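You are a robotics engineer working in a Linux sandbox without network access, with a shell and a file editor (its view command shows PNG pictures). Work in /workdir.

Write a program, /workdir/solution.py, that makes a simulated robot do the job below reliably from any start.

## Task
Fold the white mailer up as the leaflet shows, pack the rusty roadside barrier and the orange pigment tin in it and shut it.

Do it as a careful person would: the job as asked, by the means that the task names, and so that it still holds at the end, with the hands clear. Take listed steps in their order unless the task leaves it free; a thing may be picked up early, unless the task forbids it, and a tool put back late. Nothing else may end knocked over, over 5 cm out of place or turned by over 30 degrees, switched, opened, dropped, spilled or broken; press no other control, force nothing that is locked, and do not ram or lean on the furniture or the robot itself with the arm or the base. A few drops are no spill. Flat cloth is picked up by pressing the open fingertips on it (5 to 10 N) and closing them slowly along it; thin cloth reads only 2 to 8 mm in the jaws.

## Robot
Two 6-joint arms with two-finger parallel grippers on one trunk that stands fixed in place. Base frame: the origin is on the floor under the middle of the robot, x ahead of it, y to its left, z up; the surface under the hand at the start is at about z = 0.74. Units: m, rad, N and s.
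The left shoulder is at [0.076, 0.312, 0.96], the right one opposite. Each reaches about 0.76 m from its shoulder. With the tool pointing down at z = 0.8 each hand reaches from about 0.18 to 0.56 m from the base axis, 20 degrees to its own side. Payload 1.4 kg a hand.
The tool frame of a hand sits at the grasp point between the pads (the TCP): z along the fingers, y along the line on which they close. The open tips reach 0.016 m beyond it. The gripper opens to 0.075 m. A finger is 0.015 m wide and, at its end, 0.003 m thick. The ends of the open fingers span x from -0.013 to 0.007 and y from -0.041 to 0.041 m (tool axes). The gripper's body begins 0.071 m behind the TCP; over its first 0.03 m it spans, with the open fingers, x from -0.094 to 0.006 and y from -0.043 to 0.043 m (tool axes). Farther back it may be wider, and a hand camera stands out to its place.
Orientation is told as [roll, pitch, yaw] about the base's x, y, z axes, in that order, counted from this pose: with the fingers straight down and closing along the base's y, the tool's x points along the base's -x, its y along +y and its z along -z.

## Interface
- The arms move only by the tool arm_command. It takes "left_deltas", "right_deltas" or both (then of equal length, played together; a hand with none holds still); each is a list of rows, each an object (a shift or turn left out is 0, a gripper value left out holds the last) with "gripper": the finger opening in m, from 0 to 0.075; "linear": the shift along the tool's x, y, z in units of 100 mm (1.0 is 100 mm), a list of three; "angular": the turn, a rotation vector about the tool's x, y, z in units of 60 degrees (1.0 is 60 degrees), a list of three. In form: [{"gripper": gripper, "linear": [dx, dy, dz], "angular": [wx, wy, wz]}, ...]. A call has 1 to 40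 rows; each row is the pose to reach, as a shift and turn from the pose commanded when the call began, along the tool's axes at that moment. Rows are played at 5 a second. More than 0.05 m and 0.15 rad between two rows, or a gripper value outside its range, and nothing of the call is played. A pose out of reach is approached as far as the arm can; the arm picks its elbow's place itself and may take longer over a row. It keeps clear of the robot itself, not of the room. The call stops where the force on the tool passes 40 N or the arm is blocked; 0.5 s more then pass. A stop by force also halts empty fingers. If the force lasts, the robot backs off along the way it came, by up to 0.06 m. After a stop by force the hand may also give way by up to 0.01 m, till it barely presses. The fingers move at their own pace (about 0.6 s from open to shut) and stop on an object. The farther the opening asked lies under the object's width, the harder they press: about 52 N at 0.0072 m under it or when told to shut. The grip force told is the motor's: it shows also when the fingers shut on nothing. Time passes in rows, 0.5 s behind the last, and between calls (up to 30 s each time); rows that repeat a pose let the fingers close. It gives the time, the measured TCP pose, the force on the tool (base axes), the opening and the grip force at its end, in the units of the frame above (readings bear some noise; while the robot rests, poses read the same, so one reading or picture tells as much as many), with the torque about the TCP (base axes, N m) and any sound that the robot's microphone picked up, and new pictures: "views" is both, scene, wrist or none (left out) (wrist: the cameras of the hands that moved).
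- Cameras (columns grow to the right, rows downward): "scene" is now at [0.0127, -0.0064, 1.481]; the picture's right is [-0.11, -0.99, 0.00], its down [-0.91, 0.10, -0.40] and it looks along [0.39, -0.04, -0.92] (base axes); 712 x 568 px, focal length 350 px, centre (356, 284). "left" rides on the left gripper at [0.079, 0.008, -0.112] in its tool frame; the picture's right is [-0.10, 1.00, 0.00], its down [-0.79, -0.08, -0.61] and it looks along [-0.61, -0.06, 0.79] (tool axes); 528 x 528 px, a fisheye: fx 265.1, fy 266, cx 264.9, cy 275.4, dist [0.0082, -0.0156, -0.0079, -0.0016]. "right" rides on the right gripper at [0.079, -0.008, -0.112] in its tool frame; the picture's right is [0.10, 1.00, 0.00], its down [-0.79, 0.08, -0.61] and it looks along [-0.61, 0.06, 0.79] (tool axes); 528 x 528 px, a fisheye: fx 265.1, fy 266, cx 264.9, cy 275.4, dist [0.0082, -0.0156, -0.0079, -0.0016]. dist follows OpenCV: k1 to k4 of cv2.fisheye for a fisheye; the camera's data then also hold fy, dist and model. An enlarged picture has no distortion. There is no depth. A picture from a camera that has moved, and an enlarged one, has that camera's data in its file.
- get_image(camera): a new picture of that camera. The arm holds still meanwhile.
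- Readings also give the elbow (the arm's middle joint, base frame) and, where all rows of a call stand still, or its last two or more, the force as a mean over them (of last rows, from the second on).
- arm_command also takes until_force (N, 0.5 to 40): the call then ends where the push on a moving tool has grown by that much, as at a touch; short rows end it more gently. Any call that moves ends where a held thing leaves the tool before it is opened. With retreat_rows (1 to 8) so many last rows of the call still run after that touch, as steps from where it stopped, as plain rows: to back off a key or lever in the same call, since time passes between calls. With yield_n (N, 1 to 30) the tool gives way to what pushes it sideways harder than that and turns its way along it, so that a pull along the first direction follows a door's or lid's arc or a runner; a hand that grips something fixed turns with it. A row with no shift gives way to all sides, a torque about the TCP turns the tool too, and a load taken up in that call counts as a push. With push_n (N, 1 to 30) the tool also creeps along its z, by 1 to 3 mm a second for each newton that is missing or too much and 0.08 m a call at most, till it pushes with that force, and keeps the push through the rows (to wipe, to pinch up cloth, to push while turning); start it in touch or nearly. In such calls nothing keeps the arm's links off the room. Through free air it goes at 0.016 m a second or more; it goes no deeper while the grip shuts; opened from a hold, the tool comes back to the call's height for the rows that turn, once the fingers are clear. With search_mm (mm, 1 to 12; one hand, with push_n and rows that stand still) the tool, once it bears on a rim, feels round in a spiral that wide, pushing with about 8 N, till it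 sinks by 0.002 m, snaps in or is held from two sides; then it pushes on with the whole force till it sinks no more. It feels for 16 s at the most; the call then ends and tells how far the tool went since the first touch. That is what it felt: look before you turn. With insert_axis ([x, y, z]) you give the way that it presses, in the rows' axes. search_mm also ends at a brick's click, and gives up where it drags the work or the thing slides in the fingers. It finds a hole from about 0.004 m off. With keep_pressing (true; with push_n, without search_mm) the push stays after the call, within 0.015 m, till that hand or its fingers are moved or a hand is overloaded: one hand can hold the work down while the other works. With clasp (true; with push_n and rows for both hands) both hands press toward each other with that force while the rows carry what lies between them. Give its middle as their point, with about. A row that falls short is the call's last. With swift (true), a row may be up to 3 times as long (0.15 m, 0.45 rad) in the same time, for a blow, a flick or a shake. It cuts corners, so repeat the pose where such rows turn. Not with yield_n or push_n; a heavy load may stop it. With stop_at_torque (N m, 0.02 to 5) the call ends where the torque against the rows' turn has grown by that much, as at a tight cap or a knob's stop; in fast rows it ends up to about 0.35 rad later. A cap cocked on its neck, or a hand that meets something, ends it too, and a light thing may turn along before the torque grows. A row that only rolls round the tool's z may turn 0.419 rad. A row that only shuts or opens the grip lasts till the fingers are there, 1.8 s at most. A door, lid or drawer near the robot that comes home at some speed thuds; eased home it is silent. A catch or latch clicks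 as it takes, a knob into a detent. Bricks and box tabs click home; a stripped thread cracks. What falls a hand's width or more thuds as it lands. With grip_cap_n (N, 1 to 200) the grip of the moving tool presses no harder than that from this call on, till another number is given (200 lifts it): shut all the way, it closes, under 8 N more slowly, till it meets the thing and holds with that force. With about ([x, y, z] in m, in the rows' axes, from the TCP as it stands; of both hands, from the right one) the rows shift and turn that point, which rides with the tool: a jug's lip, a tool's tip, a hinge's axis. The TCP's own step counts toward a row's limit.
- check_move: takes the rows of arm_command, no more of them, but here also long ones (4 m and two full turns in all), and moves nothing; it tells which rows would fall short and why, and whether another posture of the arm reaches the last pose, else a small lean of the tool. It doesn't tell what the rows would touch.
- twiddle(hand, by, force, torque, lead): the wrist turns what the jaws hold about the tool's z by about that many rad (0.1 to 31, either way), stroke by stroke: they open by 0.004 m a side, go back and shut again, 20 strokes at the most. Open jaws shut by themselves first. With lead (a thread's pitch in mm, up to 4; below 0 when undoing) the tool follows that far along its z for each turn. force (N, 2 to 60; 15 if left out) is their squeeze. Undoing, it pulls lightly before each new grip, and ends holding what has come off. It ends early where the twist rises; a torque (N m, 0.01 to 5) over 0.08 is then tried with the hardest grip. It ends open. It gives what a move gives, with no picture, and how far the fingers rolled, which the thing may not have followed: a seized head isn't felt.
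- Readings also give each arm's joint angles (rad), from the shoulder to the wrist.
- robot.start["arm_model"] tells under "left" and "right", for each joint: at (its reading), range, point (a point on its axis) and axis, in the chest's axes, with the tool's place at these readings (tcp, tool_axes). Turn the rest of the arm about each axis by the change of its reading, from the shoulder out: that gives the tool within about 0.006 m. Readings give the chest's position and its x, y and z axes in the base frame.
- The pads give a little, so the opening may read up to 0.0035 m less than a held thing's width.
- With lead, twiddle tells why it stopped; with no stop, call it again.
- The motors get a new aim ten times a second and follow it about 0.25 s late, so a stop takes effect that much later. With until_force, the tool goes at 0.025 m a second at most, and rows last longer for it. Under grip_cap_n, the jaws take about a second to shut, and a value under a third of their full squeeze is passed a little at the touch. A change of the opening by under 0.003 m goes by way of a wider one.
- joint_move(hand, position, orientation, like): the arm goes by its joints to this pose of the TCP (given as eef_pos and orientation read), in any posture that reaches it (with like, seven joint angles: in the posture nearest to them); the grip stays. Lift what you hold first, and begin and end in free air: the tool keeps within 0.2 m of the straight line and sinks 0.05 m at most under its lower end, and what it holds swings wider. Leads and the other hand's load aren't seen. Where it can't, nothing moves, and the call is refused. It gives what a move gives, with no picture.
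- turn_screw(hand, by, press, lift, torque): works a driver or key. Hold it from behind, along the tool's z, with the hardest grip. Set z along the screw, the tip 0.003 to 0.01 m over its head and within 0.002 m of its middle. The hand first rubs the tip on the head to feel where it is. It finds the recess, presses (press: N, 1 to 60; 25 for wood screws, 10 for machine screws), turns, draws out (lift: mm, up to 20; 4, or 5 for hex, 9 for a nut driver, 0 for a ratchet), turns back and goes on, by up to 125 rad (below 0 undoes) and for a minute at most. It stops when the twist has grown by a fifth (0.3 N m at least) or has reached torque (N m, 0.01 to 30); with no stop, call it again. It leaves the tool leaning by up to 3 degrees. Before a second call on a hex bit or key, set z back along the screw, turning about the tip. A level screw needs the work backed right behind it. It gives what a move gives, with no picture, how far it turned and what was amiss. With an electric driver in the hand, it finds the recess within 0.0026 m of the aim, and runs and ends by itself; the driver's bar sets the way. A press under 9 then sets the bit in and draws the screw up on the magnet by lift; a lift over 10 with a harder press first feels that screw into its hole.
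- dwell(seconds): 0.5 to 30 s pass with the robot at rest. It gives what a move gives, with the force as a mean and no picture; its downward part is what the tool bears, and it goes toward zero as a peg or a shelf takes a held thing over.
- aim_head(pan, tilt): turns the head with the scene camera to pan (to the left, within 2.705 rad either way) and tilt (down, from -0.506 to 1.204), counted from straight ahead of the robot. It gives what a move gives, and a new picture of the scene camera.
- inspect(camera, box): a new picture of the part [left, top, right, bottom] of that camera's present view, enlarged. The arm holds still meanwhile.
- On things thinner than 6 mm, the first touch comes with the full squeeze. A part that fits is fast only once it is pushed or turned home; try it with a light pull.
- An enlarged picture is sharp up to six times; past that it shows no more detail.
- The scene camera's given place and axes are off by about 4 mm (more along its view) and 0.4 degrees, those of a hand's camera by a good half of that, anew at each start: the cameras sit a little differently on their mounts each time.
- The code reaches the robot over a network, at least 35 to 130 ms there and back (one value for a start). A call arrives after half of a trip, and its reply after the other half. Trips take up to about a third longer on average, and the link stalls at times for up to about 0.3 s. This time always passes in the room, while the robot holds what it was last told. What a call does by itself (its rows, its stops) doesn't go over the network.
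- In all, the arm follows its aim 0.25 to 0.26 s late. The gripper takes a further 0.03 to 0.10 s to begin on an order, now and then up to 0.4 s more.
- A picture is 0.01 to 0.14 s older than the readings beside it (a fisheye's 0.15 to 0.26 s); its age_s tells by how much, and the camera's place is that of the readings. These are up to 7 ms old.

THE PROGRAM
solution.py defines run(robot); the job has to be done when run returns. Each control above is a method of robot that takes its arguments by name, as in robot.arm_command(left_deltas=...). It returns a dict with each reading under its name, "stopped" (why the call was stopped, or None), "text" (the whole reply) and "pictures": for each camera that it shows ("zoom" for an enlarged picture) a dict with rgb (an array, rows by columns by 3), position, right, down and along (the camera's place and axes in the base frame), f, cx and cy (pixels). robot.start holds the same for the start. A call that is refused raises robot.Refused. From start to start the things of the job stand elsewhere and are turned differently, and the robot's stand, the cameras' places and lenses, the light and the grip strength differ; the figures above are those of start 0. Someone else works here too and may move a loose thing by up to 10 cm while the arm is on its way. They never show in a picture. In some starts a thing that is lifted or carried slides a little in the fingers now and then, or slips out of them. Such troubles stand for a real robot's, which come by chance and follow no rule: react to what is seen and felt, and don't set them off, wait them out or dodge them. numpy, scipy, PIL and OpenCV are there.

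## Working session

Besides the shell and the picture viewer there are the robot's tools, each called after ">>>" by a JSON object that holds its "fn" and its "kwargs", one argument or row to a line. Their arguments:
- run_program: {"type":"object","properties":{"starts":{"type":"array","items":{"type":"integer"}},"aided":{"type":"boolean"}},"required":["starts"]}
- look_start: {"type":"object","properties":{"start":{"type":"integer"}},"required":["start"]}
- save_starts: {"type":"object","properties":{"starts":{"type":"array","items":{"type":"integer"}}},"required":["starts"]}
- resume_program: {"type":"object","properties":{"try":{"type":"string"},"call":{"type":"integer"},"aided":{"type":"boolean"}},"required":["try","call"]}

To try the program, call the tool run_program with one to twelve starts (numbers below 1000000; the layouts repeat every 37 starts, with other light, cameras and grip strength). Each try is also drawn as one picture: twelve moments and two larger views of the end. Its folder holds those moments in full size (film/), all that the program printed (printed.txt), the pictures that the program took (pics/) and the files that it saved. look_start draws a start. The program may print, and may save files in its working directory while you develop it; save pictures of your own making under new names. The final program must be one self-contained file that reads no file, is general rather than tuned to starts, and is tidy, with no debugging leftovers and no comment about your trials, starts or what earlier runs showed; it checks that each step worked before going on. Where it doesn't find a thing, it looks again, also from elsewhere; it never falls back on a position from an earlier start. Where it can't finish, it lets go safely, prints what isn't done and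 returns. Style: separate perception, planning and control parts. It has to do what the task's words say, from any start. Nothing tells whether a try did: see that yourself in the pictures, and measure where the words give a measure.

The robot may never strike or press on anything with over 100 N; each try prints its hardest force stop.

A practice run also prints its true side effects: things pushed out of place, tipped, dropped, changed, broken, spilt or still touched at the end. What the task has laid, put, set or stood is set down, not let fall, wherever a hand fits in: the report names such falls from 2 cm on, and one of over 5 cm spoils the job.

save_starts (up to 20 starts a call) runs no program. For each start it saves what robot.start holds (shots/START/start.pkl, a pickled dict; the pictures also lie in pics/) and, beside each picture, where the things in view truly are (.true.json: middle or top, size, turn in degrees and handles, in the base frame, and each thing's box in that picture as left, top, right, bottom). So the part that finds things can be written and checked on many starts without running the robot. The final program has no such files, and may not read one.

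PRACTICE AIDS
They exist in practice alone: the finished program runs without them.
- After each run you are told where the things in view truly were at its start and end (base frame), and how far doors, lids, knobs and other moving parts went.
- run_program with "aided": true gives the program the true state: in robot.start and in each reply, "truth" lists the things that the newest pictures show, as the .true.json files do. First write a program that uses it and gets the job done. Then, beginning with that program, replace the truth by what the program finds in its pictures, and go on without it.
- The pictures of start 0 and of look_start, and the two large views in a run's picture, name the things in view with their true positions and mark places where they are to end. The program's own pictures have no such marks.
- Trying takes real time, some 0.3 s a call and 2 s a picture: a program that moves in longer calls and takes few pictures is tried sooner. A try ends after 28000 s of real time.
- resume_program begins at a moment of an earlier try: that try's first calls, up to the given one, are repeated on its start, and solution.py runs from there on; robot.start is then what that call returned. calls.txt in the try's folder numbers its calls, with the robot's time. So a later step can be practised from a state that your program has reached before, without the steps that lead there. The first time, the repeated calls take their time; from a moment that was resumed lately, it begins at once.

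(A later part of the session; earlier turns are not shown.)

```bash
cd /workdir; cat dev/core.py dev/model.py
```

```text
import numpy as np
import cv2
from scipy.optimize import least_squares
from scipy.spatial.transform import Rotation

DOWN = np.diag([-1.0, 1.0, -1.0])
UP = np.array([0.0, 0.0, 1.0])
HANDS = ("left", "right")
MM = 0.001
TABLE = 0.74
OPEN = 75.0


def unit(v):
    v = np.asarray(v, float)
    return v / np.linalg.norm(v, axis=-1, keepdims=True)


def column(v):
    return np.asarray(v, float)[..., None]


def vector(*parts):
    return np.stack(np.broadcast_arrays(*parts), -1).astype(float)


def sind(degrees):
    return np.sin(np.radians(degrees))


def cosd(degrees):
    return np.cos(np.radians(degrees))


def turned(R, v):
    return np.einsum("...ij,...j->...i", R, v)


def rot(axis, angle):
    return cv2.Rodrigues(unit(axis) * float(angle))[0]


def rotvec(R):
    return Rotation.from_matrix(R).as_rotvec()


def from_rpy(rpy):
    return Rotation.from_euler("xyz", rpy).as_matrix() @ DOWN


def to_rpy(R):
    return Rotation.from_matrix(R @ DOWN).as_euler("xyz")


def tool_frame(z, y):
    z = unit(z)
    y = unit(y - z * np.sum(y * z, -1, keepdims=True))
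    return np.stack(np.broadcast_arrays(np.cross(y, z), y, z), -1)


class Kinematics:
    """One arm in closed form. Its angles are swing, shoulder, elbow, wrist pitch, wrist yaw and roll."""

    UPPER, FORE, FORE_BEND, WRIST = 0.264, np.hypot(0.245, 0.06), np.arctan2(0.06, 0.245), 0.074
    SHOULDER = np.array([0.02, 0.96])
    TCP = np.array([0.044, 0.0, 0.1663])
    LOW = np.radians([-145, -88, 2, -88, -88, -118])
    HIGH = np.radians([145, 118, 175, 88, 88, 118])
    STIFFNESS = np.array([80.0, 80.0, 80.0, 10.0, 10.0, 10.0])
    FLEX = np.array([0.0, 0.0, 0.0, 0.012, 0.012, 0.012])
    FRICTION = np.radians([0.08, 0.42, 0.33, 0.18, 0.2, 0.22])

    def __init__(self, hand):
        self.side = 1 if hand == "left" else -1
        self.base = np.array([0.06, 0.3 * self.side, 0.0])

    def from_reading(self, angles):
        swing, shoulder, _, elbow, pitch, yaw, roll = angles
        return np.array([-self.side * swing, shoulder, elbow, pitch, self.side * (yaw - np.pi / 2), -self.side * roll])

    def forward(self, q):
        """The TCP, the tool's axes, and a point and the axis of each joint."""
        q = np.asarray(q, float)[..., None]
        swing, shoulder, elbow, pitch, yaw, roll = (q[..., i, :] for i in range(6))
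        ahead = np.concatenate([np.cos(swing), np.sin(swing), 0 * swing], -1)
        across = np.cross(UP, ahead)

        def dipped(angle):
            return ahead * np.cos(angle) - UP * np.sin(angle)
        fore = shoulder + elbow - np.pi / 2
        link, back = dipped(fore + pitch), dipped(fore + pitch - np.pi / 2)
        points = [self.base + 0 * ahead, self.base + ahead * self.SHOULDER[0] + UP * self.SHOULDER[1]]
        points.append(points[-1] + self.UPPER * dipped(shoulder - np.pi / 2))
        points.append(points[-1] + self.FORE * dipped(fore - self.FORE_BEND))
        points += [points[-1] + self.WRIST * link] * 2
        z = link * np.cos(yaw) + across * np.sin(yaw)
        x = -back * np.cos(roll) - np.cross(z, back) * np.sin(roll)
        R = np.stack([x, np.cross(z, x), z], -1)
        axes = [UP + 0 * ahead, across, across, across, back, z]
        return points[-1] + R @ self.TCP, R, np.stack(points, -2), np.stack(axes, -2)

    def inverse(self, p, R):
        """The angles for a pose, and how far (rad) they keep from the limits; below 0 it is out of reach."""
        wrist = p - R @ self.TCP - self.base
        swing = np.arctan2(wrist[..., 1], wrist[..., 0])
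        ahead = np.stack([np.cos(swing), np.sin(swing), 0 * swing], -1)
        z = R[..., 2]
        yaw = np.arcsin(np.clip(np.sum(z * np.cross(UP, ahead), -1), -1, 1))
        dip = (np.arctan2(-z[..., 2], np.sum(z * ahead, -1)) + np.pi / 2) % (2 * np.pi) - np.pi / 2
        back = ahead * np.sin(dip)[..., None] + UP * np.cos(dip)[..., None]
        roll = np.arctan2(-np.sum(np.cross(z, back) * R[..., 0], -1), -np.sum(back * R[..., 0], -1))
        out = np.hypot(wrist[..., 0], wrist[..., 1]) - self.WRIST * np.cos(dip) - self.SHOULDER[0]
        rise = wrist[..., 2] + self.WRIST * np.sin(dip) - self.SHOULDER[1]
        span = np.hypot(out, rise)
        bend = np.arccos(np.clip((span ** 2 - self.UPPER ** 2 - self.FORE ** 2) / (2 * self.UPPER * self.FORE), -1, 1))
        shoulder = np.arctan2(out, rise) - np.arctan2(self.FORE * np.sin(bend), self.UPPER + self.FORE * np.cos(bend))
        elbow = bend + self.FORE_BEND
        q = np.stack([swing, shoulder, elbow, dip - (shoulder + elbow - np.pi / 2), yaw, roll], -1)
        margin = np.minimum(q - self.LOW, self.HIGH - q).min(-1)
        return q, np.minimum(margin, (self.UPPER + self.FORE - 0.004 - span) * 6)


    def torques(self, q, point, force):
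        """What a force at a point of the tool (tool axes, from the TCP) does to each joint."""
        p, R, points, axes = self.forward(q)
        return np.cross(axes, (p + turned(R, point))[..., None, :] - points) @ force

    def sag(self, q):
        return self.FLEX * self.torques(q, np.array([-0.044, 0.0, -0.096]), -8.8 * UP)

CARD = 0.003


def arc(centre, radius, start, end, count=6):
    a = np.radians(np.linspace(start, end, count))
    return list(zip(centre[0] + radius * np.cos(a), centre[1] + radius * np.sin(a)))


def mirrored(half):
    """The whole of a line that is given on its +X side."""
    return half + [(-x, y) for x, y in half[::-1]]


class Panel:
    """A stiff piece of the blank: its crease and its cut edges, in millimetres on the flat blank."""

    def __init__(self, name, parent, pivot, outward, cuts, outline=None):
        self.name, self.parent = name, parent
        self.pivot = np.r_[pivot, 0.0] / 1000
        self.outward = np.r_[outward, 0.0]
        self.axis = np.cross(self.outward, UP)
        self.along = np.abs(self.axis) * (-1 if outward[0] and pivot[1] > 0 else 1)
        self.outline = np.array(outline or cuts[0], float) / 1000
        self.cuts = [np.array(c, float) / 1000 for c in cuts]
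        self.corner = self.outline.min(0)
        size = np.ceil((self.outline.max(0) - self.corner) * 2000).astype(int) + 1
        self.mask = np.zeros(size[::-1], np.uint8)
        cv2.fillPoly(self.mask, [np.round((self.outline - self.corner) * 2000).astype(np.int32)], 1)

    def holds(self, xy):
        i = np.round((xy - self.corner) * 2000).astype(int)
        inside = ((i >= 0) & (i < self.mask.shape[::-1])).all(-1)
        inside[inside] = self.mask[i[inside][:, 1], i[inside][:, 0]] > 0
        return inside


def blank_panels():
    """X runs along the front wall, Y toward the lid, from the middle of the floor."""
    front_edge = mirrored([(94.8, -126.9)] + arc((0, -126.9), 10.8, 0, 75, 4))
    panels = [
        Panel("floor", None, (0, 0), (1, 0), [], mirrored([(98.3, -61.5), (98.3, 61.5)])),
        Panel("front", "floor", (0, -61.5), (0, -1), [front_edge], front_edge + [(-94.8, -61.5), (94.8, -61.5)]),
        Panel("back", "floor", (0, 61.5), (0, 1), [], mirrored([(94.8, 61.5), (94.8, 126.5)])),
        Panel("lid", "back", (0, 126.5), (0, 1), [], mirrored([(87.5, 126.5), (87.5, 246.5)])),
        Panel("flap", "lid", (0, 246.5), (0, 1), [mirrored([(83.1, 248.5)] + arc((61.1, 285), 22, 0, 90))]),
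    ]
    for side, s in (("left", -1), ("right", 1)):
        def line(points, t=1):
            return [(s * x, t * y) for x, y in points]

        def both(points):
            return line(points) + line(points[::-1], -1)
        for end, t in (("front", -1), ("back", 1)):
            ear = line([(97, 65), (149.5, 65), (153.5, 69), (153.5, 109), (128.5, 122.8), (97, 124.8)], t)
            panels.append(Panel(f"{side} {end} ear", end, (s * 94.8, t * 94.5), (s, 0), [ear],
                                line([(94.8, 65)], t) + ear + line([(94.8, 125)], t)))
        inner = both([(170.1, 59), (234.7, 56.3)])
        rim = line([(171, 59), (234.7, 56.3), (234.7, 45)])
        wing = line([(89, 129.5), (104, 134.4), (120, 146.3), (133, 162), (144, 181), (144, 221.2), (89, 241)])
        panels += [
            Panel(side + " wall", "floor", (s * 98.3, 0), (s, 0),
                  [line([(99, 63.3), (163.3, 63.3)], t) for t in (1, -1)], both([(98.3, 63.3), (163.3, 63.3)])),
            Panel(side + " top", side + " wall", (s * 163.3, 0), (s, 0), [], both([(163.3, 59), (170.1, 59)])),
            Panel(side + " inner", side + " top", (s * 170.1, 0), (s, 0),
                  [rim, both([(234.7, 19)]), [(x, -y) for x, y in rim]], inner),
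            Panel(side + " wing", "lid", (s * 87.5, 185), (s, 0), [wing],
                  line([(87.5, 129)]) + wing + line([(87.5, 242)])),
        ]
    return panels


PANELS = blank_panels()
INDEX = {p.name: i for i, p in enumerate(PANELS)}


def ancestry():
    table = np.zeros((len(PANELS), len(PANELS)), bool)
    for i, p in enumerate(PANELS[1:], 1):
        table[i] = table[INDEX[p.parent]]
        table[i, i] = True
    return table


CARRIED_BY = ancestry()


class Mailer:
    """Where the floor lies and how far each crease is folded; frames take the flat blank to each panel's place."""

    def __init__(self, origin, R, angles=None):
        self.origin, self.R = np.array(origin, float), np.array(R, float)
        self.angles = np.zeros(len(PANELS)) if angles is None else np.array(angles, float)
        self.yaw = np.degrees(np.arctan2(self.R[1, 0], self.R[0, 0]))
        self.frames = [(self.R, self.origin + self.R[:, 2] * CARD / 2)]
        for p, angle in zip(PANELS[1:], self.angles[1:]):
            R, t = self.frames[INDEX[p.parent]]
            fold = rot(p.axis, angle)
            self.frames.append((R @ fold, t + R @ (p.pivot - fold @ p.pivot)))

    def __getitem__(self, name):
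        return float(np.degrees(self.angles[INDEX[name]]))

    def folded(self, changes):
        angles = self.angles.copy()
        for name, degrees in changes.items():
            angles[INDEX[name]] = np.radians(degrees)
        return Mailer(self.origin, self.R, angles)

    def laid(self, x, y, yaw):
        return Mailer([x, y, TABLE], rot(UP, np.radians(yaw)), self.angles)

    def toward(self, other, share):
        turn = cv2.Rodrigues(rotvec(other.R @ self.R.T) * share)[0]
        return Mailer(self.origin + share * (other.origin - self.origin), turn @ self.R,
                      self.angles + share * (other.angles - self.angles))

    def at(self, x, y, z=0.0):
        """The point so many millimetres from the floor's middle, in the mailer's axes."""
        return self.origin + self.way(x, y, z) * MM

    def way(self, x, y, z=0.0):
        return vector(x, y, z) @ self.R.T

    def axes(self, name):
        """A panel's directions: along its crease (with X, or Y, or down once it stands), away from it, and inside."""
        panel, R = PANELS[INDEX[name]], self.frames[INDEX[name]][0]
        return R @ panel.along, R @ panel.outward, R[:, 2]

    def on(self, name, along, out, inside=0.0):
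        """The point so many millimetres from the middle of a panel's crease, in the panel's directions."""
        R, t = self.frames[INDEX[name]]
        return t + R @ PANELS[INDEX[name]].pivot + vector(along, out, inside) @ np.array(self.axes(name)) * MM


def sprung_back(folded):
    """The angle at which a crease comes to rest after it was folded so far."""
    return max(0.0, 0.6 * (folded - 16))


def crease_moment(name, rest, angle):
    """What it takes (N m) to hold a crease that rested at one angle at another."""
    panel = PANELS[INDEX[name]]
    length = np.ptp(panel.outline @ panel.axis[:2])
    return 0.012 * length * (angle - max(rest, sprung_back(angle)))


def corners_of(mailer):
    return np.vstack([p.outline @ R[:, :2].T + t for p, (R, t) in zip(PANELS, mailer.frames)])
```

```bash
cd /workdir; cat dev/plan.py dev/strokes.py
```

```text
def hand_balls():
    """Balls that fill the hand, in tool axes: x, y, z, radius, and the finger (-1 or 1) that each rides on."""
    balls = []
    for depth, count in ((1.5, 2), (8, 3), (16, 3), (25, 4), (36, 4), (48, 4), (62, 5), (76, 5)):
        radius = 1.5 + depth / 8
        far = np.interp(depth, (0, 56, 71), (-5, -55, -95))
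        balls += [(x, s * radius, 16 - depth, radius, s) for s in (-1, 1)
                  for x in np.linspace(7 - radius, far + 1.4 * radius, count)]
    balls += [(x, y, -86, 17, 0) for x in (-81, -57, -33, -9) for y in (-31, 0, 31)]
    balls += [(-44, 0, z, 33, 0) for z in (-115, -140)]
    balls += [(x, 0, -95 - 0.4 * x, 10, 0) for x in (15, 32, 49, 66)] + [(85, 0, -125, 21, 0)]
    return np.array(balls) * [MM, MM, MM, MM, 1]


HAND = hand_balls()
LINKS = np.array([(4, 0, 0, 36), (4, -30, 0, 38), (4, -9, 63, 40), (3, 0, 0, 48), (3, -55, 15, 45), (3, -115, 38, 48),
                  (3, -197, 34, 58), (2, 0, 0, 56), (2, -90, 0, 44)]) * [1, MM, MM, MM]
RADII = np.r_[HAND[:, 3], LINKS[:, 3]]
FINGERS = np.r_[HAND[:, 4] != 0, np.zeros(len(LINKS), bool)]
TIPS = FINGERS * np.where(np.r_[HAND[:, 2], LINKS[:, 3]] > 0.005, 1.0, 0.004)
SLACK = np.where(FINGERS, 0.006, 0.016)


def arm_balls(kin, q, opening):
    p, R, points, axes = kin.forward(q)
    local = HAND[:, :3] + HAND[:, 4:] * [0, opening * MM / 2, 0]
    end = LINKS[:, 0].astype(int)
    along = unit(points[..., end, :] - points[..., end - 1, :])
    links = points[..., end, :] + along * LINKS[:, 1:2] + np.cross(along, axes[..., 1:2, :]) * LINKS[:, 2:3]
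    return np.concatenate([p[..., None, :] + local @ np.swapaxes(R, -1, -2), links], -2)


def panel_fields():
    """For each panel the distance to its outline on a millimetre grid round its middle."""
    grid = np.stack(np.meshgrid(np.arange(-160, 161), np.arange(-160, 161), indexing="ij"), -1) * MM
    middles = np.array([np.r_[(p.outline.min(0) + p.outline.max(0)) / 2, 0] for p in PANELS])
    fields = [cv2.distanceTransform((~p.holds(grid + m[:2])).astype(np.uint8), cv2.DIST_L2, 5) * MM
              for p, m in zip(PANELS, middles)]
    return middles, np.array(fields)


MIDDLES, FIELDS = panel_fields()


def card_gaps(mailer, points):
    """The distance of each point from each panel."""
    R, t = (np.array(v) for v in zip(*mailer.frames))
    local = (points @ R - (np.einsum("pi,pij->pj", t, R) + MIDDLES)[:, None]).astype(np.float32)
    i = np.clip(local[..., :2] * 1000 + 160.5, 0, 320).astype(np.int32)
    aside = FIELDS[np.arange(len(PANELS))[:, None], i[..., 0], i[..., 1]]
    return np.hypot(aside, np.maximum(np.abs(local[..., 2]) - CARD / 2, 0))


class Block:
    """An upright box."""

    def __init__(self, centre, size, yaw=0.0):
        self.centre, self.half, self.yaw = np.array(centre, float), np.array(size, float) / 2, yaw
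        self.R = rot(UP, yaw)

    def gaps(self, points):
        beyond = np.abs((points - self.centre) @ self.R) - self.half
        return np.linalg.norm(np.maximum(beyond, 0), axis=-1) + np.minimum(beyond.max(-1), 0)


TRUNK = [Block((0.045, 0, 0.66), (0.23, 0.82, 0.46)), Block((0, 0, 1.2), (0.14, 0.14, 0.7)),
         Block((0.06, 0.3, 0.93), (0.13, 0.13, 0.16)), Block((0.06, -0.3, 0.93), (0.13, 0.13, 0.16))]


class Step:
    """A point of the tool (tip: mm, tool axes) at a place, with the push it gives there and the mailer's state."""

    def __init__(self, place, R, tip, opening, mailer, touch=(), push=(0, 0, 0), speed=0.05):
        self.R, self.tip, self.opening, self.mailer = R, np.asarray(tip, float) * MM, opening, mailer
        self.p = place - turned(R, self.tip)
        self.touch, self.push, self.speed = touch, np.asarray(push, float), speed


class Room:
    """What the hands must keep clear of."""

    def __init__(self):
        self.blocks = {}

    def gaps(self, balls, mailer, touch=(), others=None):
        """How far each ball keeps from everything, in units of its slack."""
        gap = balls[..., 2] - TABLE + np.where(FINGERS & ("table" in touch), 1.0, 0.0)
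        for name, block in self.blocks.items():
            gap = np.minimum(gap, block.gaps(balls) + np.where(FINGERS & (name in touch), 1.0, 0.0))
        for block in TRUNK:
            gap[..., :-3] = np.minimum(gap[..., :-3], block.gaps(balls[..., :-3, :]))
        if mailer is not None:
            card = card_gaps(mailer, balls.reshape(-1, 3)).reshape((-1,) + balls.shape[:-1])
            card[[INDEX[name] for name in touch if name in INDEX]] += FINGERS
            card[[INDEX[name[:-5]] for name in touch if name.endswith(" face")]] += TIPS
            gap = np.minimum(gap, card.min(0))
        if others is not None:
            centres, radii, flat = (v.astype(np.float32) for v in (*others, balls.reshape(-1, 3)))
            apart = np.sum(flat ** 2, 1)[:, None] + np.sum(centres ** 2, 1) - 2 * flat @ centres.T
            gap = np.minimum(gap, (np.sqrt(np.maximum(apart, 0)) - radii - 0.008).min(1).reshape(gap.shape))
        return (gap - RADII) / SLACK


def steps_of(stroke):
    return [step for part in stroke.values() for step in part]


class Planner:
    def __init__(self, room):
        self.room = room
        self.kin = {hand: Kinematics(hand) for hand in HANDS}
        self.random = np.random.default_rng(0)

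    def swept(self, hand, steps):
        """The balls of an arm all along its steps, as an obstacle for the other arm."""
        kin = self.kin[hand]
        keep = ~FINGERS | (np.arange(len(RADII)) % 3 == 0)
        balls = [arm_balls(kin, kin.inverse(s.p, s.R)[0], s.opening)[keep] for s in steps]
        balls, radii = np.concatenate(balls), np.tile(RADII[keep], len(steps))
        distinct = np.unique(np.round(np.c_[balls, radii] / 0.014), axis=0, return_index=True)[1]
        return balls[distinct], radii[distinct]

    def judge(self, hand, steps, cost, others, shortlist):
        """Adds what the joint limits and the gaps cost; only the most hopeful few are checked for gaps."""
        kin, count = self.kin[hand], len(cost)
        p = np.stack([np.broadcast_to(s.p, (count, 3)) for s in steps])
        R = np.stack([np.broadcast_to(s.R, (count, 3, 3)) for s in steps])
        q, margin = kin.inverse(p, R)
        leap = np.abs(np.diff(q, axis=0)).max((0, 2)) > 1.5 if len(steps) > 1 else False
        margin = np.where(leap, -1.0, margin.min(0))
        cost = cost + 10 * np.maximum(1 - margin / 0.2, 0) ** 2 + 100 * (margin < 0.01)
        order = np.argsort(cost)[:shortlist]
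        gap = np.min([self.room.gaps(arm_balls(kin, q[i, order], s.opening), s.mailer, s.touch,
                                     None if i and np.array_equal(q[i], q[i - 1]) else others)
                      for i, s in enumerate(steps)], 0)
        crowding = np.maximum(1 - gap, 0) ** 2
        return order, cost[order] + 10 * crowding.max(1) + 10 * crowding.mean(1) + 100 * (gap.min(1) < 0)

    def choose(self, hand, build, ranges, others=None, rounds=5):
        """The best values for build(**values); a range is (low, high) or (low, high, liked, how far off costs 1).

        Gives the cost and the values. From a cost of 100 on, the stroke can't be done.
        """
        low, high, liked, leeway = np.array([(*r, 0, np.inf)[:4] for r in ranges.values()], float).T
        values = self.random.uniform(low, high, (600, len(low)))
        for i in range(rounds):
            cost = np.sum(((values - liked) / leeway) ** 2, 1)
            steps = steps_of(build(**dict(zip(ranges, values.T))))
            order, cost = self.judge(hand, steps, cost, others, 40 if i else 150)
            best = values[order[np.argsort(cost)[:5]]]
            mutants = best[self.random.integers(0, 5, 35)] + self.random.normal(size=(35, len(low))) * (
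                high - low) * 0.15 * 0.6 ** i
            values = np.vstack([best, np.clip(mutants, low, high)])
        return cost.min(), dict(zip(ranges, best[0]))

    def route(self, hand, start, goal, opening, mailer, others):
        """Joint angles to pass through on a free way from start to goal, or None."""
        kin = self.kin[hand]

        def gaps(q):
            return self.room.gaps(arm_balls(kin, q, opening), mailer, (), others).min(-1)

        def free(way):
            for a, b in zip(way[:-1], way[1:]):
                q = np.linspace(a, b, int(np.abs(b - a).max() / 0.035) + 2)
                need = np.minimum(0.8, np.minimum(*(g - 0.2 + np.abs(q - end).max(1) * 10 for g, end in ends)))
                if (gaps(q) < need).any():
                    return False
            return True
        ends = [(gaps(q), q) for q in (start, goal)]
        if free([start, goal]):
            return [goal]
        for count, scatter in ((1, 0.2), (2, 0.2), (1, 0.5), (2, 0.4), (2, 0.7)):
            share = self.random.uniform(0, 1, (300, 1, 1)) if count == 1 else np.array([[[0.05], [0.95]]])
            vias = start + share * (goal - start) + self.random.normal(size=(300, count, 6)) * scatter
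            vias = np.clip(vias, kin.LOW + 0.1, kin.HIGH - 0.1)
            vias = vias[(gaps(vias) > 1.5).all(1) & (vias[..., 2] > 0.6).all(1)]
            ways = [np.vstack([start, via, goal]) for via in vias]
            ways.sort(key=lambda way: np.linalg.norm(np.diff(way, axis=0) * [2, 2, 2, 1, 1, 0.5], axis=1).sum())
            for way in ways[:50]:
                if free(way):
                    return list(way[1:])
        return None

    def lookouts(self, hand, mailer, count):
        """Postures, as unlike as may be, from which the hand's camera sees the mailer well."""
        kin, n = self.kin[hand], 6000
        p = mailer.origin + self.random.uniform((-0.2, -0.25, 0.09), (0.1, 0.25, 0.17), (n, 3))
        R = leaning(mailer, *self.random.uniform((-45, -45, -180), (45, 45, 180), (n, 3)).T)
        q, margin = kin.inverse(p, R)
        camera, sight = p + R @ [0.08, 0, -0.11], R @ [-0.45, 0, 0.89]
        aside = np.linalg.norm(camera + sight * (TABLE - camera[:, 2:]) / sight[:, 2:] - mailer.at(0, 40), axis=1)
        q = q[np.argsort(aside + (margin < 0.15) + (sight[:, 2] > -0.5))[:min(300, np.sum(margin > 0.15) // 4)]]
        q = q[self.room.gaps(arm_balls(kin, q, OPEN), mailer).min(1) > 2.5]
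        chosen = [q[0]]
        while len(chosen) < count:
            apart = np.linalg.norm((q[:, None] - chosen) * [2, 2, 2, 1.5, 1.5, 0.7], axis=2)
            chosen.append(q[apart.min(1).argmax()])
        return chosen[:1] + sorted(chosen[1:], key=lambda posture: posture[5])


TIP = (1, 0, 16)
FLIP = (-1, 1)
LENGTHS = {"front": 65.4, "inner": 64.6, "wing": 56.5, "flap": 60.5, "ear": 58.7, "lid": 150.0}


def between(states, step=12.0):
    """These states of the mailer with others between, no more than so many degrees or millimetres apart."""
    way = [states[0]]
    for a, b in zip(states[:-1], states[1:]):
        change = max(np.degrees(np.abs(b.angles - a.angles).sum() + np.linalg.norm(rotvec(b.R @ a.R.T))),
                     np.linalg.norm(b.origin - a.origin) / MM / 2)
        count = max(1, int(np.ceil(change / step)))
        way += [a.toward(b, (i + 1) / count) for i in range(count)]
    return way


def flat_on(mailer, name, pitch, flip):
    """Tool axes with the pads flat on a panel, the fingers pointing at its crease but for the pitch."""
    along, out, inside = mailer.axes(name)
    return tool_frame(column(sind(pitch)) * along - column(cosd(pitch)) * out, column(np.sign(flip)) * inside)


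def drawn_back(step, distances, opening, mailer=None, touch=None):
    return [Step(step.p - step.R[..., 2] * d * MM, step.R, (0, 0, 0), opening, mailer or step.mailer,
                 step.touch if touch is None else touch) for d in distances]


def lowest_corner(R):
    return 1 + 5 * np.clip(-R[..., 2, 0] / 0.15, -1, 1)


def pinch_stroke(mailer, name, turn, along, pitch, flip, held=None, gap=2.5, press=26.0):
    """Pinches a panel that lies low between its edge and its crease, and tips it up about the inner fingertip."""
    parent, rest = PANELS[INDEX[name]].parent, mailer[name]
    flat = mailer.folded({name: 0})
    touch = ("table", name, parent, PANELS[INDEX[parent]].parent)
    edge = LENGTHS[name.split()[-1]] * cosd(rest)
    gap = max(gap, (OPEN - edge) / 2 - 2)

    def step(lean, height, opening, state, push=0.0, share=1.0, speed=0.05):
        R = flat_on(mailer.folded({name: 90 + lean}), name, pitch, flip)
        inner = edge + gap - OPEN if opening == OPEN else edge - opening
        place = flat.on(name, along, inner + (1 - share) * opening / 2, height + 1.5)
        return Step(place, R, vector(lowest_corner(R), share * np.sign(flip) * opening / 2, 16), opening, state,
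                    touch, -push * UP, speed)
    tips = [step(lean, 0, held or OPEN - 2 * gap, mailer.folded({name: rest + lean}), press,
                 speed=0.003 if 0 < lean < 3 and rest < 5 else 0.03)
            for lean in (-2, *np.linspace(2, turn, 5))]
    after = mailer.folded({name: sprung_back(rest + turn)})
    return {"hover": [step(-3, 30 + 65 * sind(rest), OPEN, mailer), step(-3, 8, OPEN, mailer)],
            "land": [step(-3, 0, OPEN, mailer, speed=0.02), step(-3, -1, OPEN, mailer, press, 0.45, 0.03)],
            "tip": tips,
            "leave": [step(turn, 1, OPEN, after), step(turn / 2, 15, OPEN, after, speed=0.1),
                      step(-3, 30 + 65 * sind(after[name]), OPEN, after, speed=0.1)]}


def grip_stroke(rest, states, name, along, out, pitch, flip, push=None, touch=()):
    """Takes a raised panel between the pads, leads it through these states and lets go in the last.

    push gives for a state the force with which the hand bears down while a crease turns.
    """
    touch = (name, *touch)

    def step(state, force=(0, 0, 0), aside=0.0):
        return Step(state.on(name, along, out, aside), flat_on(state, name, pitch, flip), TIP, 0, state, touch, force)
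    span = LENGTHS[name.split()[-1]]
    astray = (rest.on(name, *np.array([(-25, span), (25, span), (0, 30)]).T) - states[0].on(name, 0, 0)) @ states[0].axes(name)[2] / MM
    turning = [np.any(a.angles != b.angles) for a, b in zip(states[:-2], states[1:])]
    forces = [push(state) if push and turns else np.zeros(3) for state, turns in zip(states[1:], turning)]
    return {"reach": drawn_back(step(states[0], aside=(astray.min() + astray.max()) / 2), (60, 35, 15, 0),
                                min(np.ptp(astray) + 30, OPEN), rest),
            "lead": [step(state, force) for state, force in zip(states, [np.zeros(3), *forces, np.zeros(3)])],
            "leave": drawn_back(step(states[-1]), (0, 25, 55), 36)}


def flatten_stroke(mailer, name, along, out, pitch, flip, start=72, end=178):
    """Leads a wall upright in a grip, presses it on down with the outer fingertip and lets it come back."""
    rest, after = mailer[name], sprung_back(end)

    def step(angle, rested):
        state, slant = mailer.folded({name: angle}), angle - 88
        opening = 3 + (LENGTHS[name] + 8 - np.min(out)) * sind(slant)
        R = flat_on(mailer.folded({name: 88}), name, pitch * (1 - slant / 180), flip)
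        push = state.axes(name)[2] * max(crease_moment(name, rested, angle), 0) / (np.mean(out) * MM)
        return Step(state.on(name, along, out, -1.5), R, vector(1, -np.sign(flip) * opening / 2, 16), opening, state,
                    (name, "floor", "table"), push)
    up = grip_stroke(mailer, [mailer.folded({name: a}) for a in (start, 88)], name, along, out, pitch, flip)
    ease = [step(a, after) for a in np.linspace(end, after, 5)[1:]]
    return {"reach": up["reach"], "lead": up["lead"], "press": [step(a, rest) for a in np.linspace(88, end, 7)[1:]],
            "ease": ease, "leave": drawn_back(ease[-1], (0, 25, 55), 36)}


def leaning(mailer, lean_x, lean_y, roll):
    """Tool axes with the hand leaning toward the mailer's X and Y, and the jaws turned from its X."""
    z = -mailer.way(np.tan(np.radians(lean_x)), np.tan(np.radians(lean_y)), 1.0)
    return tool_frame(z, mailer.way(cosd(roll), sind(roll)))


def pin_stroke(states, x, y, lean_x, lean_y, roll, press=20.0):
    """Presses the floor to the table with shut fingertips while the mailer goes through these states."""
    R = leaning(states[0], lean_x, lean_y, roll)
    flat = [name for name in ("floor", "back", "left wall", "right wall") if all(s[name] < 5 for s in states)]

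    def step(state, height, push=0.0, speed=0.08):
        return Step(state.at(x, y, 3 + height), R, vector(lowest_corner(R), 0, 16), 0, state, ("table", *flat),
                    -push * UP, speed)
    return {"hover": drawn_back(step(states[0], 8), (60, 25, 0), 0),
            "land": [step(states[0], 0, 0, 0.02), step(states[0], -1, press, 0.03)],
            "stay": [step(state, -1, press) for state in states[1:]],
            "leave": drawn_back(step(states[-1], 5), (0, 25, 60), 0)}


def slanted(mailer, name, pitch, slant, roll):
    """Tool axes with the fingers meeting a panel's outer face at this slant."""
    along, out, inside = mailer.axes(name)
    ahead = column(sind(pitch)) * along - column(cosd(pitch)) * out
    z = column(cosd(slant)) * ahead + column(sind(slant)) * inside
    aside = np.cross(inside, ahead)
    return tool_frame(z, column(cosd(roll)) * np.cross(z, aside) + column(sind(roll)) * aside)


def push_stroke(mailer, name, angle, along, out, pitch, slant, roll, last_pitch, last_slant, twist, touch=()):
    """Folds a standing panel on to this angle with the shut fingertips, and lets it come back."""
    rest = mailer[name]
    touch = (name + " face", *touch)

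    def step(now, rested, gap=0.0):
        state, share = mailer.folded({name: now}), (now - rest) / (angle - rest)
        R = slanted(state, name, pitch + share * (last_pitch - pitch), slant + share * (last_slant - slant),
                    roll + share * twist)
        inside = state.axes(name)[2]
        corner = np.clip(inside @ R / 0.15, -1, 1)
        return Step(state.on(name, along, out, -1.5 - gap), R, vector(1 + 6 * corner[..., 0], 3 * corner[..., 1], 16),
                    0, state, touch, inside * max(crease_moment(name, rested, now), 0) / (np.mean(out) * MM))
    after = max(rest, sprung_back(angle))
    return {"reach": drawn_back(step(rest, rest, 10), (70, 35, 0), 0),
            "push": [step(a, rest) for a in np.linspace(rest, angle, int((angle - rest) / 20) + 2)],
            "back": [step(a, after) for a in np.linspace(angle, after, 5)[1:]],
            "leave": drawn_back(step(after, after, 10), (0, 35, 70), 0)}


def roll_stroke(mailer, side, along, pitch, flip, tilt=45.0, out=40.0):
    """Pushes a side wall up and its inner wall over with one fingertip, while the other comes to back the wall."""
    wall, top, roll = (f"{side} {part}" for part in ("wall", "top", "inner"))
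    touch = wall, top, roll, side + " front ear", side + " back ear"
    inward = mailer.folded({wall: 90}).axes(wall)[2]

    def step(raised, rolled, lean, opening, push=(0, 0)):
        over = max(rolled - 140, 0) * 2.25
        state = mailer.folded({wall: raised, top: over, roll: rolled - over})
        R = flat_on(mailer.folded({wall: 90 - lean}), wall, pitch, flip)
        return Step(state.on(roll, along, out, -1.5), R, vector(1, np.sign(flip) * opening / 2, 16), opening, state,
                    touch, push[0] * inward - push[1] * UP, 0.05)
    low, rest = mailer[wall], mailer[roll]
    return {"reach": drawn_back(step(low, rest, tilt, 68), (60, 35, 12, 0), 68),
            "over": [step(0.6 * low + 32, rest + 4, tilt, 68, (2, 0)), step(80, rest + 10, tilt, 62, (3, 0.5)),
                     step(88, 92, 0.75 * tilt, 51, (3, 1.5)), step(88, 110, 0.35 * tilt, 42, (2, 3)),
                     step(88, 128, 0, 35, (1.5, 3.5))],
            "home": [step(89, total, 0, opening, (1.5, 4)) for total, opening in ((145, 27), (162, 19), (180, 10))],
            "leave": drawn_back(step(90, 180, 0, 10), (0, 35, 70), 30)}
```

```bash
cd /workdir; cat dev/ctrl.py dev/work.py dev/job.py
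```

```text
class Arm:
    """What is known of one arm: its errors, its last command and the true angles that this aims at."""

    def __init__(self, hand, reading):
        self.hand, self.kin = hand, Kinematics(hand)
        self.offsets = np.zeros(6)
        self.trim, self.drag, self.torque, self.shift = np.zeros(6), np.zeros(6), np.zeros(6), np.zeros(3)
        self.read(reading)
        self.aim, self.target, self.opening, self.adrift = self.pose, self.angles(), min(self.width, OPEN), True

    def read(self, reading):
        self.pose = np.array(reading[self.hand + "_eef_pos"]), from_rpy(reading[self.hand + "_orientation"])
        self.measured = self.kin.inverse(*self.pose)[0]
        self.width = reading[self.hand + "_grip_width"] / MM
        self.force = np.array(reading[self.hand + "_force"])

    def reoffset(self, offsets):
        self.target, self.offsets = self.target + offsets - self.offsets, offsets

    def angles(self):
        return self.measured + self.offsets + self.kin.sag(self.measured) - self.kin.FLEX * self.torque

    def place(self, tip=(0, 0, 0)):
        p, R = self.kin.forward(self.angles())[:2]
        return p + self.shift + R @ tip * MM

    def command(self, q, torque):
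        """The pose to ask for, so that the soft joints come to rest at q under this load."""
        self.drag = np.clip(self.drag + (q - self.target) / 0.002, -1, 1)
        self.target, self.torque = q, torque
        give = torque * (1 / self.kin.STIFFNESS + self.kin.FLEX) + self.kin.FRICTION * self.drag + self.trim
        return self.kin.forward(q - self.offsets - self.kin.sag(q - self.offsets) + give)[:2]

    def goal(self, step):
        q = self.kin.inverse(step.p - self.shift, step.R)[0]
        return q, self.kin.torques(q, step.tip, step.push), step.opening, step.speed


class Hands:
    """Plays steps on the arms."""

    def __init__(self, robot):
        self.robot, self.reply = robot, robot.start
        self.arms = {hand: Arm(hand, robot.start) for hand in HANDS}

    def __getitem__(self, hand):
        return self.arms[hand]

    def play(self, rows, **options):
        """Rows are (position, axes, opening) for each hand. Tells whether all of them ran."""
        for first in range(0, len(next(iter(rows.values()))), 40):
            for hand, poses in rows.items():
                p0, R0 = self[hand].aim
                options[hand + "_deltas"] = [
                    {"gripper": float(opening * MM), "linear": (R0.T @ (p - p0) * 10).tolist(),
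                     "angular": (rotvec(R0.T @ R) * 3 / np.pi).tolist()} for p, R, opening in poses[first:first + 40]]
            self.reply = self.robot.arm_command(**options)
            for arm in self.arms.values():
                arm.read(self.reply)
            for hand, poses in rows.items():
                *self[hand].aim, self[hand].opening = poses[first:first + 40][-1]
            if self.reply["stopped"] or "out of reach" in self.reply["text"]:
                for hand in rows:
                    arm = self[hand]
                    arm.torque = np.zeros(6)
                    arm.aim, arm.target, arm.adrift = arm.pose, arm.angles(), True
                return False
        return True

    def run(self, goals, **options):
        """Goals are (angles, torques, opening, speed), as many for each hand."""
        rows = {hand: [] for hand in goals}
        for legs in zip(*goals.values()):
            count = 1
            for hand, (q, torque, _, speed) in zip(goals, legs):
                arm = self[hand]
                ends = np.array([arm.target + arm.torque / arm.kin.STIFFNESS, q + torque / arm.kin.STIFFNESS])
                p, R = arm.kin.forward(np.linspace(*ends, 9))[:2]
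                shift = 8 * np.linalg.norm(np.diff(p, axis=0), axis=1).max()
                turn = 8 * np.linalg.norm(rotvec(R[1:] @ R[:-1].transpose(0, 2, 1)), axis=1).max()
                count = max(count, int(np.ceil(max(shift / (0.2 * speed), turn / min(0.1, 2 * speed)))))
            for hand, (q, torque, opening, _) in zip(goals, legs):
                arm = self[hand]
                for qi, ti in zip(np.linspace(arm.target, q, count + 1)[1:],
                                  np.linspace(arm.torque, torque, count + 1)[1:]):
                    rows[hand].append((*arm.command(qi, ti), opening))
        return self.play(rows, **options)

    def follow(self, hand, steps, **options):
        return self.run({hand: [self[hand].goal(step) for step in steps]}, **options)

    def travel(self, hand, way, opening):
        """Goes through free air by these joint angles."""
        arm = self[hand]
        arm.trim = np.zeros(6)
        done = self.run({hand: [(q, np.zeros(6), opening, 0.16) for q in way + way[-1:]]})
        if done and (arm.adrift or np.abs(arm.angles() - arm.target).max() > 0.03):
            arm.aim, arm.adrift = arm.kin.forward(arm.measured + arm.kin.FRICTION * arm.drag)[:2], False
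            arm.target = arm.angles()
            done = self.run({hand: [(way[-1], np.zeros(6), opening, 0.16)]})
        return done

    def settle(self, hand, within=0.001):
        """Works off what the joints' friction leaves of the last move in free air."""
        arm = self[hand]
        for _ in range(3):
            miss = arm.target - arm.angles()
            if np.linalg.norm(arm.kin.forward(arm.target)[0] + arm.shift - arm.place()) < within:
                break
            off = np.abs(miss) > 0.0012
            arm.trim = arm.trim + 0.8 * np.clip(miss, -0.02, 0.02) * off
            arm.drag = np.where(off, np.clip(arm.drag + 1.2 * np.sign(miss), -1, 1), arm.drag)
            self.play({hand: [(*arm.command(arm.target, arm.torque), arm.opening)]})

    def anchor(self, hand, step):
        """Takes a hand that has made contact to be where this step has it."""
        arm = self[hand]
        arm.shift = arm.shift + step.p + step.R @ step.tip - arm.place(step.tip / MM)

    def squeeze(self, hand, opening, force=200):
        """Moves the fingers alone and gives the width that they come to."""
        self.play({hand: [(*self[hand].aim, opening)] * 2}, grip_cap_n=force)
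        return self[hand].width


class Stuck(Exception):
    """A step can't be done."""


def other(hand):
    return HANDS[1 - HANDS.index(hand)]


class Workplace:
    """What the robot knows of the table, and its ways to look and to get about."""

    def __init__(self, robot):
        self.hands, self.room = Hands(robot), Room()
        self.eyes, self.planner = Eyes(robot, self.hands), Planner(self.room)
        self.mailer = self.wood = self.table = self.pinning = None

    def obstacle(self, hand):
        """The other arm as it stands."""
        arm = self.hands[other(hand)]
        return arm_balls(arm.kin, arm.angles(), arm.width), RADII

    def go(self, hand, q, opening):
        arm = self.hands[hand]
        way = self.planner.route(hand, arm.target, q, max(opening, arm.width), self.mailer, self.obstacle(hand))
        if way is None or not self.hands.travel(hand, way, opening):
            raise Stuck(f"the {hand} hand finds no free way")

    def go_to(self, hand, step):
        self.hands[hand].shift = np.zeros(3)
        self.go(hand, self.hands[hand].goal(step)[0], step.opening)

    def park(self, hand):
        kin = self.hands[hand].kin
        q = kin.inverse(np.array([0.17, 0.55 * kin.side, 1.0]), rot(UP, 0.9 * kin.side) @ DOWN)[0]
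        if np.abs(q - self.hands[hand].target).max() > 0.2:
            self.go(hand, q, OPEN)

    def survey(self):
        """Finds the table, the blank, the leaflet and the goods with the arms out of the way."""
        for hand in HANDS:
            self.park(hand)
        for pan, tilt in ((0.0, 1.15), (0.3, 1.1), (-0.3, 1.1)):
            view = self.eyes.scene(pan, tilt)
            top = Overhead(view, (0.1, -0.6), (0.95, 0.75), 0.005)
            self.wood = wood_colour(top)
            self.mailer = None if self.wood is None else find_blank(top, self.wood)
            if self.mailer is not None:
                break
        else:
            raise Stuck("the flat mailer isn't to be seen")
        self.table = near, far, right, left = find_table(top, self.wood)
        leaflet = find_leaflet(top, self.wood, self.table, covered_by(self.mailer, view, top, 0.02))
        self.room.blocks["next table"] = Block((0.6, right - 0.33, TABLE), (0.8, 0.6, 0.18))
        self.room.blocks["leaflet"] = leaflet or Block((far - 0.11, right + 0.24, 0.875), (0.26, 0.5, 0.27))
        self.room.blocks.update(find_goods(view, self.wood, self.table, self.mailer))

    def calibrate(self):
        """Learns the errors of both arms and all cameras from the outline of the flat blank."""
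        sights, mounts = [], {}
        for hand in HANDS:
            measured = []
            for q in self.planner.lookouts(hand, self.mailer, 6):
                self.go(hand, q, OPEN)
                view, read = self.eyes.raw(hand)
                measured += [e for e in [self.eyes.learn_mount(hand, view, read)] if e is not None]
                mounts[hand] = np.median(measured, 0) if measured else np.zeros(3)
                sight = self.eyes.sight(hand, view, read, self.mailer)
                if sight is not None:
                    sights.append(sight)
                    self.mailer = self.eyes.calibrate(sights, self.mailer, {h: mounts.get(h, np.zeros(3)) for h in HANDS})
            self.park(hand)
        self.eyes.calibrate_head(self.mailer)
        return sights

    def look(self, hand=None, unsure=None, pose_spread=ON_TABLE, scene=True):
        """Brings the mailer's state up to date, and the place of the hand that looks."""
        views = [self.eyes.wrist(hand)] if hand else []
        hub = views[0].hub if hand else None
        if scene:
            views.append(self.eyes.close_up(corners_of(self.mailer)))
        self.mailer, agreed, expected = self.eyes.track(self.mailer, views, unsure or {}, pose_spread)
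        if hand:
            self.hands[hand].shift = views[0].hub - hub
        return views, agreed, expected


class Job(Workplace):
    def best(self, build, ranges, hands=HANDS, beside=None):
        """The hand and the values with which a stroke is done best, or None; build takes the mailer first."""
        plans = [(*self.planner.choose(hand, lambda **v: build(self.mailer, **v), ranges, beside), hand) for hand in hands]
        cost, values, hand = min(plans, key=lambda plan: plan[0])
        return (hand, lambda mailer, **more: build(mailer, **values, **more)) if cost < 100 else None

    def approach(self, plan, what, pose_spread=ON_TABLE):
        """Goes to where a stroke begins and fits the stroke to what the hand sees from there."""
        if plan is None:
            raise Stuck(f"no hand can get at {what}")
        hand, build = plan
        if not self.pinning:
            self.park(other(hand))
        self.go_to(hand, steps_of(build(self.mailer))[0])
        self.look(hand, pose_spread=pose_spread, scene=False)
        return plan

    def through(self, mailer, changes):
        """The mailer's states as these changes are made one after the other."""
        states = [mailer]
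        for change in changes:
            states.append(states[-1].folded(change) if isinstance(change, dict) else states[-1].laid(*change))
        return between(states[1:], 15)

    def lift_edge(self, name, spots, hands=HANDS):
        """Pinches a flat panel up till it rests high enough to be gripped."""
        for _ in range(6):
            if self.mailer[name] > 27:
                return
            plan = self.best(lambda m, **v: pinch_stroke(m, name, 48, **v),
                             dict(along=(*spots, np.mean(spots), 40), pitch=(-35, 35, 0, 12), flip=FLIP), hands)
            hand, build = self.approach(plan, name)
            stroke, rest = build(self.mailer), self.mailer[name]
            self.hands.follow(hand, stroke["hover"])
            self.hands.settle(hand)
            self.hands.follow(hand, stroke["land"])
            stroke = build(self.mailer, held=self.hands.squeeze(hand, 40, 12))
            tell(self, hand, "shut")
            self.hands.anchor(hand, stroke["tip"][0])
            for step in stroke["tip"]:
                step.opening = 40
            self.hands.follow(hand, stroke["tip"])
            tell(self, hand, "tipped")
            self.hands.follow(hand, stroke["leave"], grip_cap_n=200)
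            self.mailer = stroke["leave"][-1].mailer
            self.look(hand, {name: (rest - 3, self.mailer[name] + 30)})
        raise Stuck(f"the {name} doesn't come up")

    def grip_plan(self, name, changes, ranges, hands=HANDS, **options):
        return self.best(lambda m, **v: grip_stroke(m, self.through(m, changes), name, **v, **options),
                         dict(ranges, flip=FLIP), hands)

    def lead(self, plan, name, each=False):
        hand, build = self.approach(plan, name)
        stroke = build(self.mailer)
        self.hands.follow(hand, stroke["reach"])
        self.hands.follow(hand, stroke["lead"][:1])
        self.hands.squeeze(hand, 0)
        tell(self, hand, "gripped")
        for steps in ([[s] for s in stroke["lead"][1:]] if each else [stroke["lead"][1:]]):
            self.hands.follow(hand, steps)
            tell(self, hand, "led")
        self.hands.follow(hand, stroke["leave"])
        self.mailer = stroke["leave"][-1].mailer
        return hand

    def pinned(self, build, ranges, hand, x, y):
        """Plans a stroke together with the other hand's hold on the floor, and takes up that hold."""
        spots = dict(x=x, y=y, lean_x=(-35, 35, 0, 20), lean_y=(-35, 35, 0, 20), roll=(-180, 180))
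        tried, beside = [], None
        while len(tried) < 4 and all(plan[0] > 12 for plan in tried):
            cost, values = self.planner.choose(hand, lambda **v: build(self.mailer, **v), ranges, beside)
            steps = steps_of(build(self.mailer, **values))
            states = [step.mailer for step in steps[4:-3:2]]
            more, spot = self.planner.choose(other(hand), lambda **v: pin_stroke([self.mailer] + states, **v), spots,
                                             self.planner.swept(hand, steps))
            beside = self.planner.swept(other(hand), steps_of(pin_stroke([self.mailer], **spot)))
            tried.append((cost + more, values, spot))
        cost, values, spot = min(tried, key=lambda plan: plan[0])
        self.approach((other(hand), lambda m: pin_stroke([m], **spot)) if cost < 100 else None, "the floor")
        stroke = pin_stroke([self.mailer], **spot)
        self.hands.follow(other(hand), stroke["hover"] + stroke["land"])
        tell(self, other(hand), "pinned")
        self.pinning = other(hand), stroke["leave"]
        return hand, lambda mailer, **more: build(mailer, **values, **more)

    def unpin(self):
        if self.pinning:
            self.hands.follow(*self.pinning)
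        self.pinning = None
```

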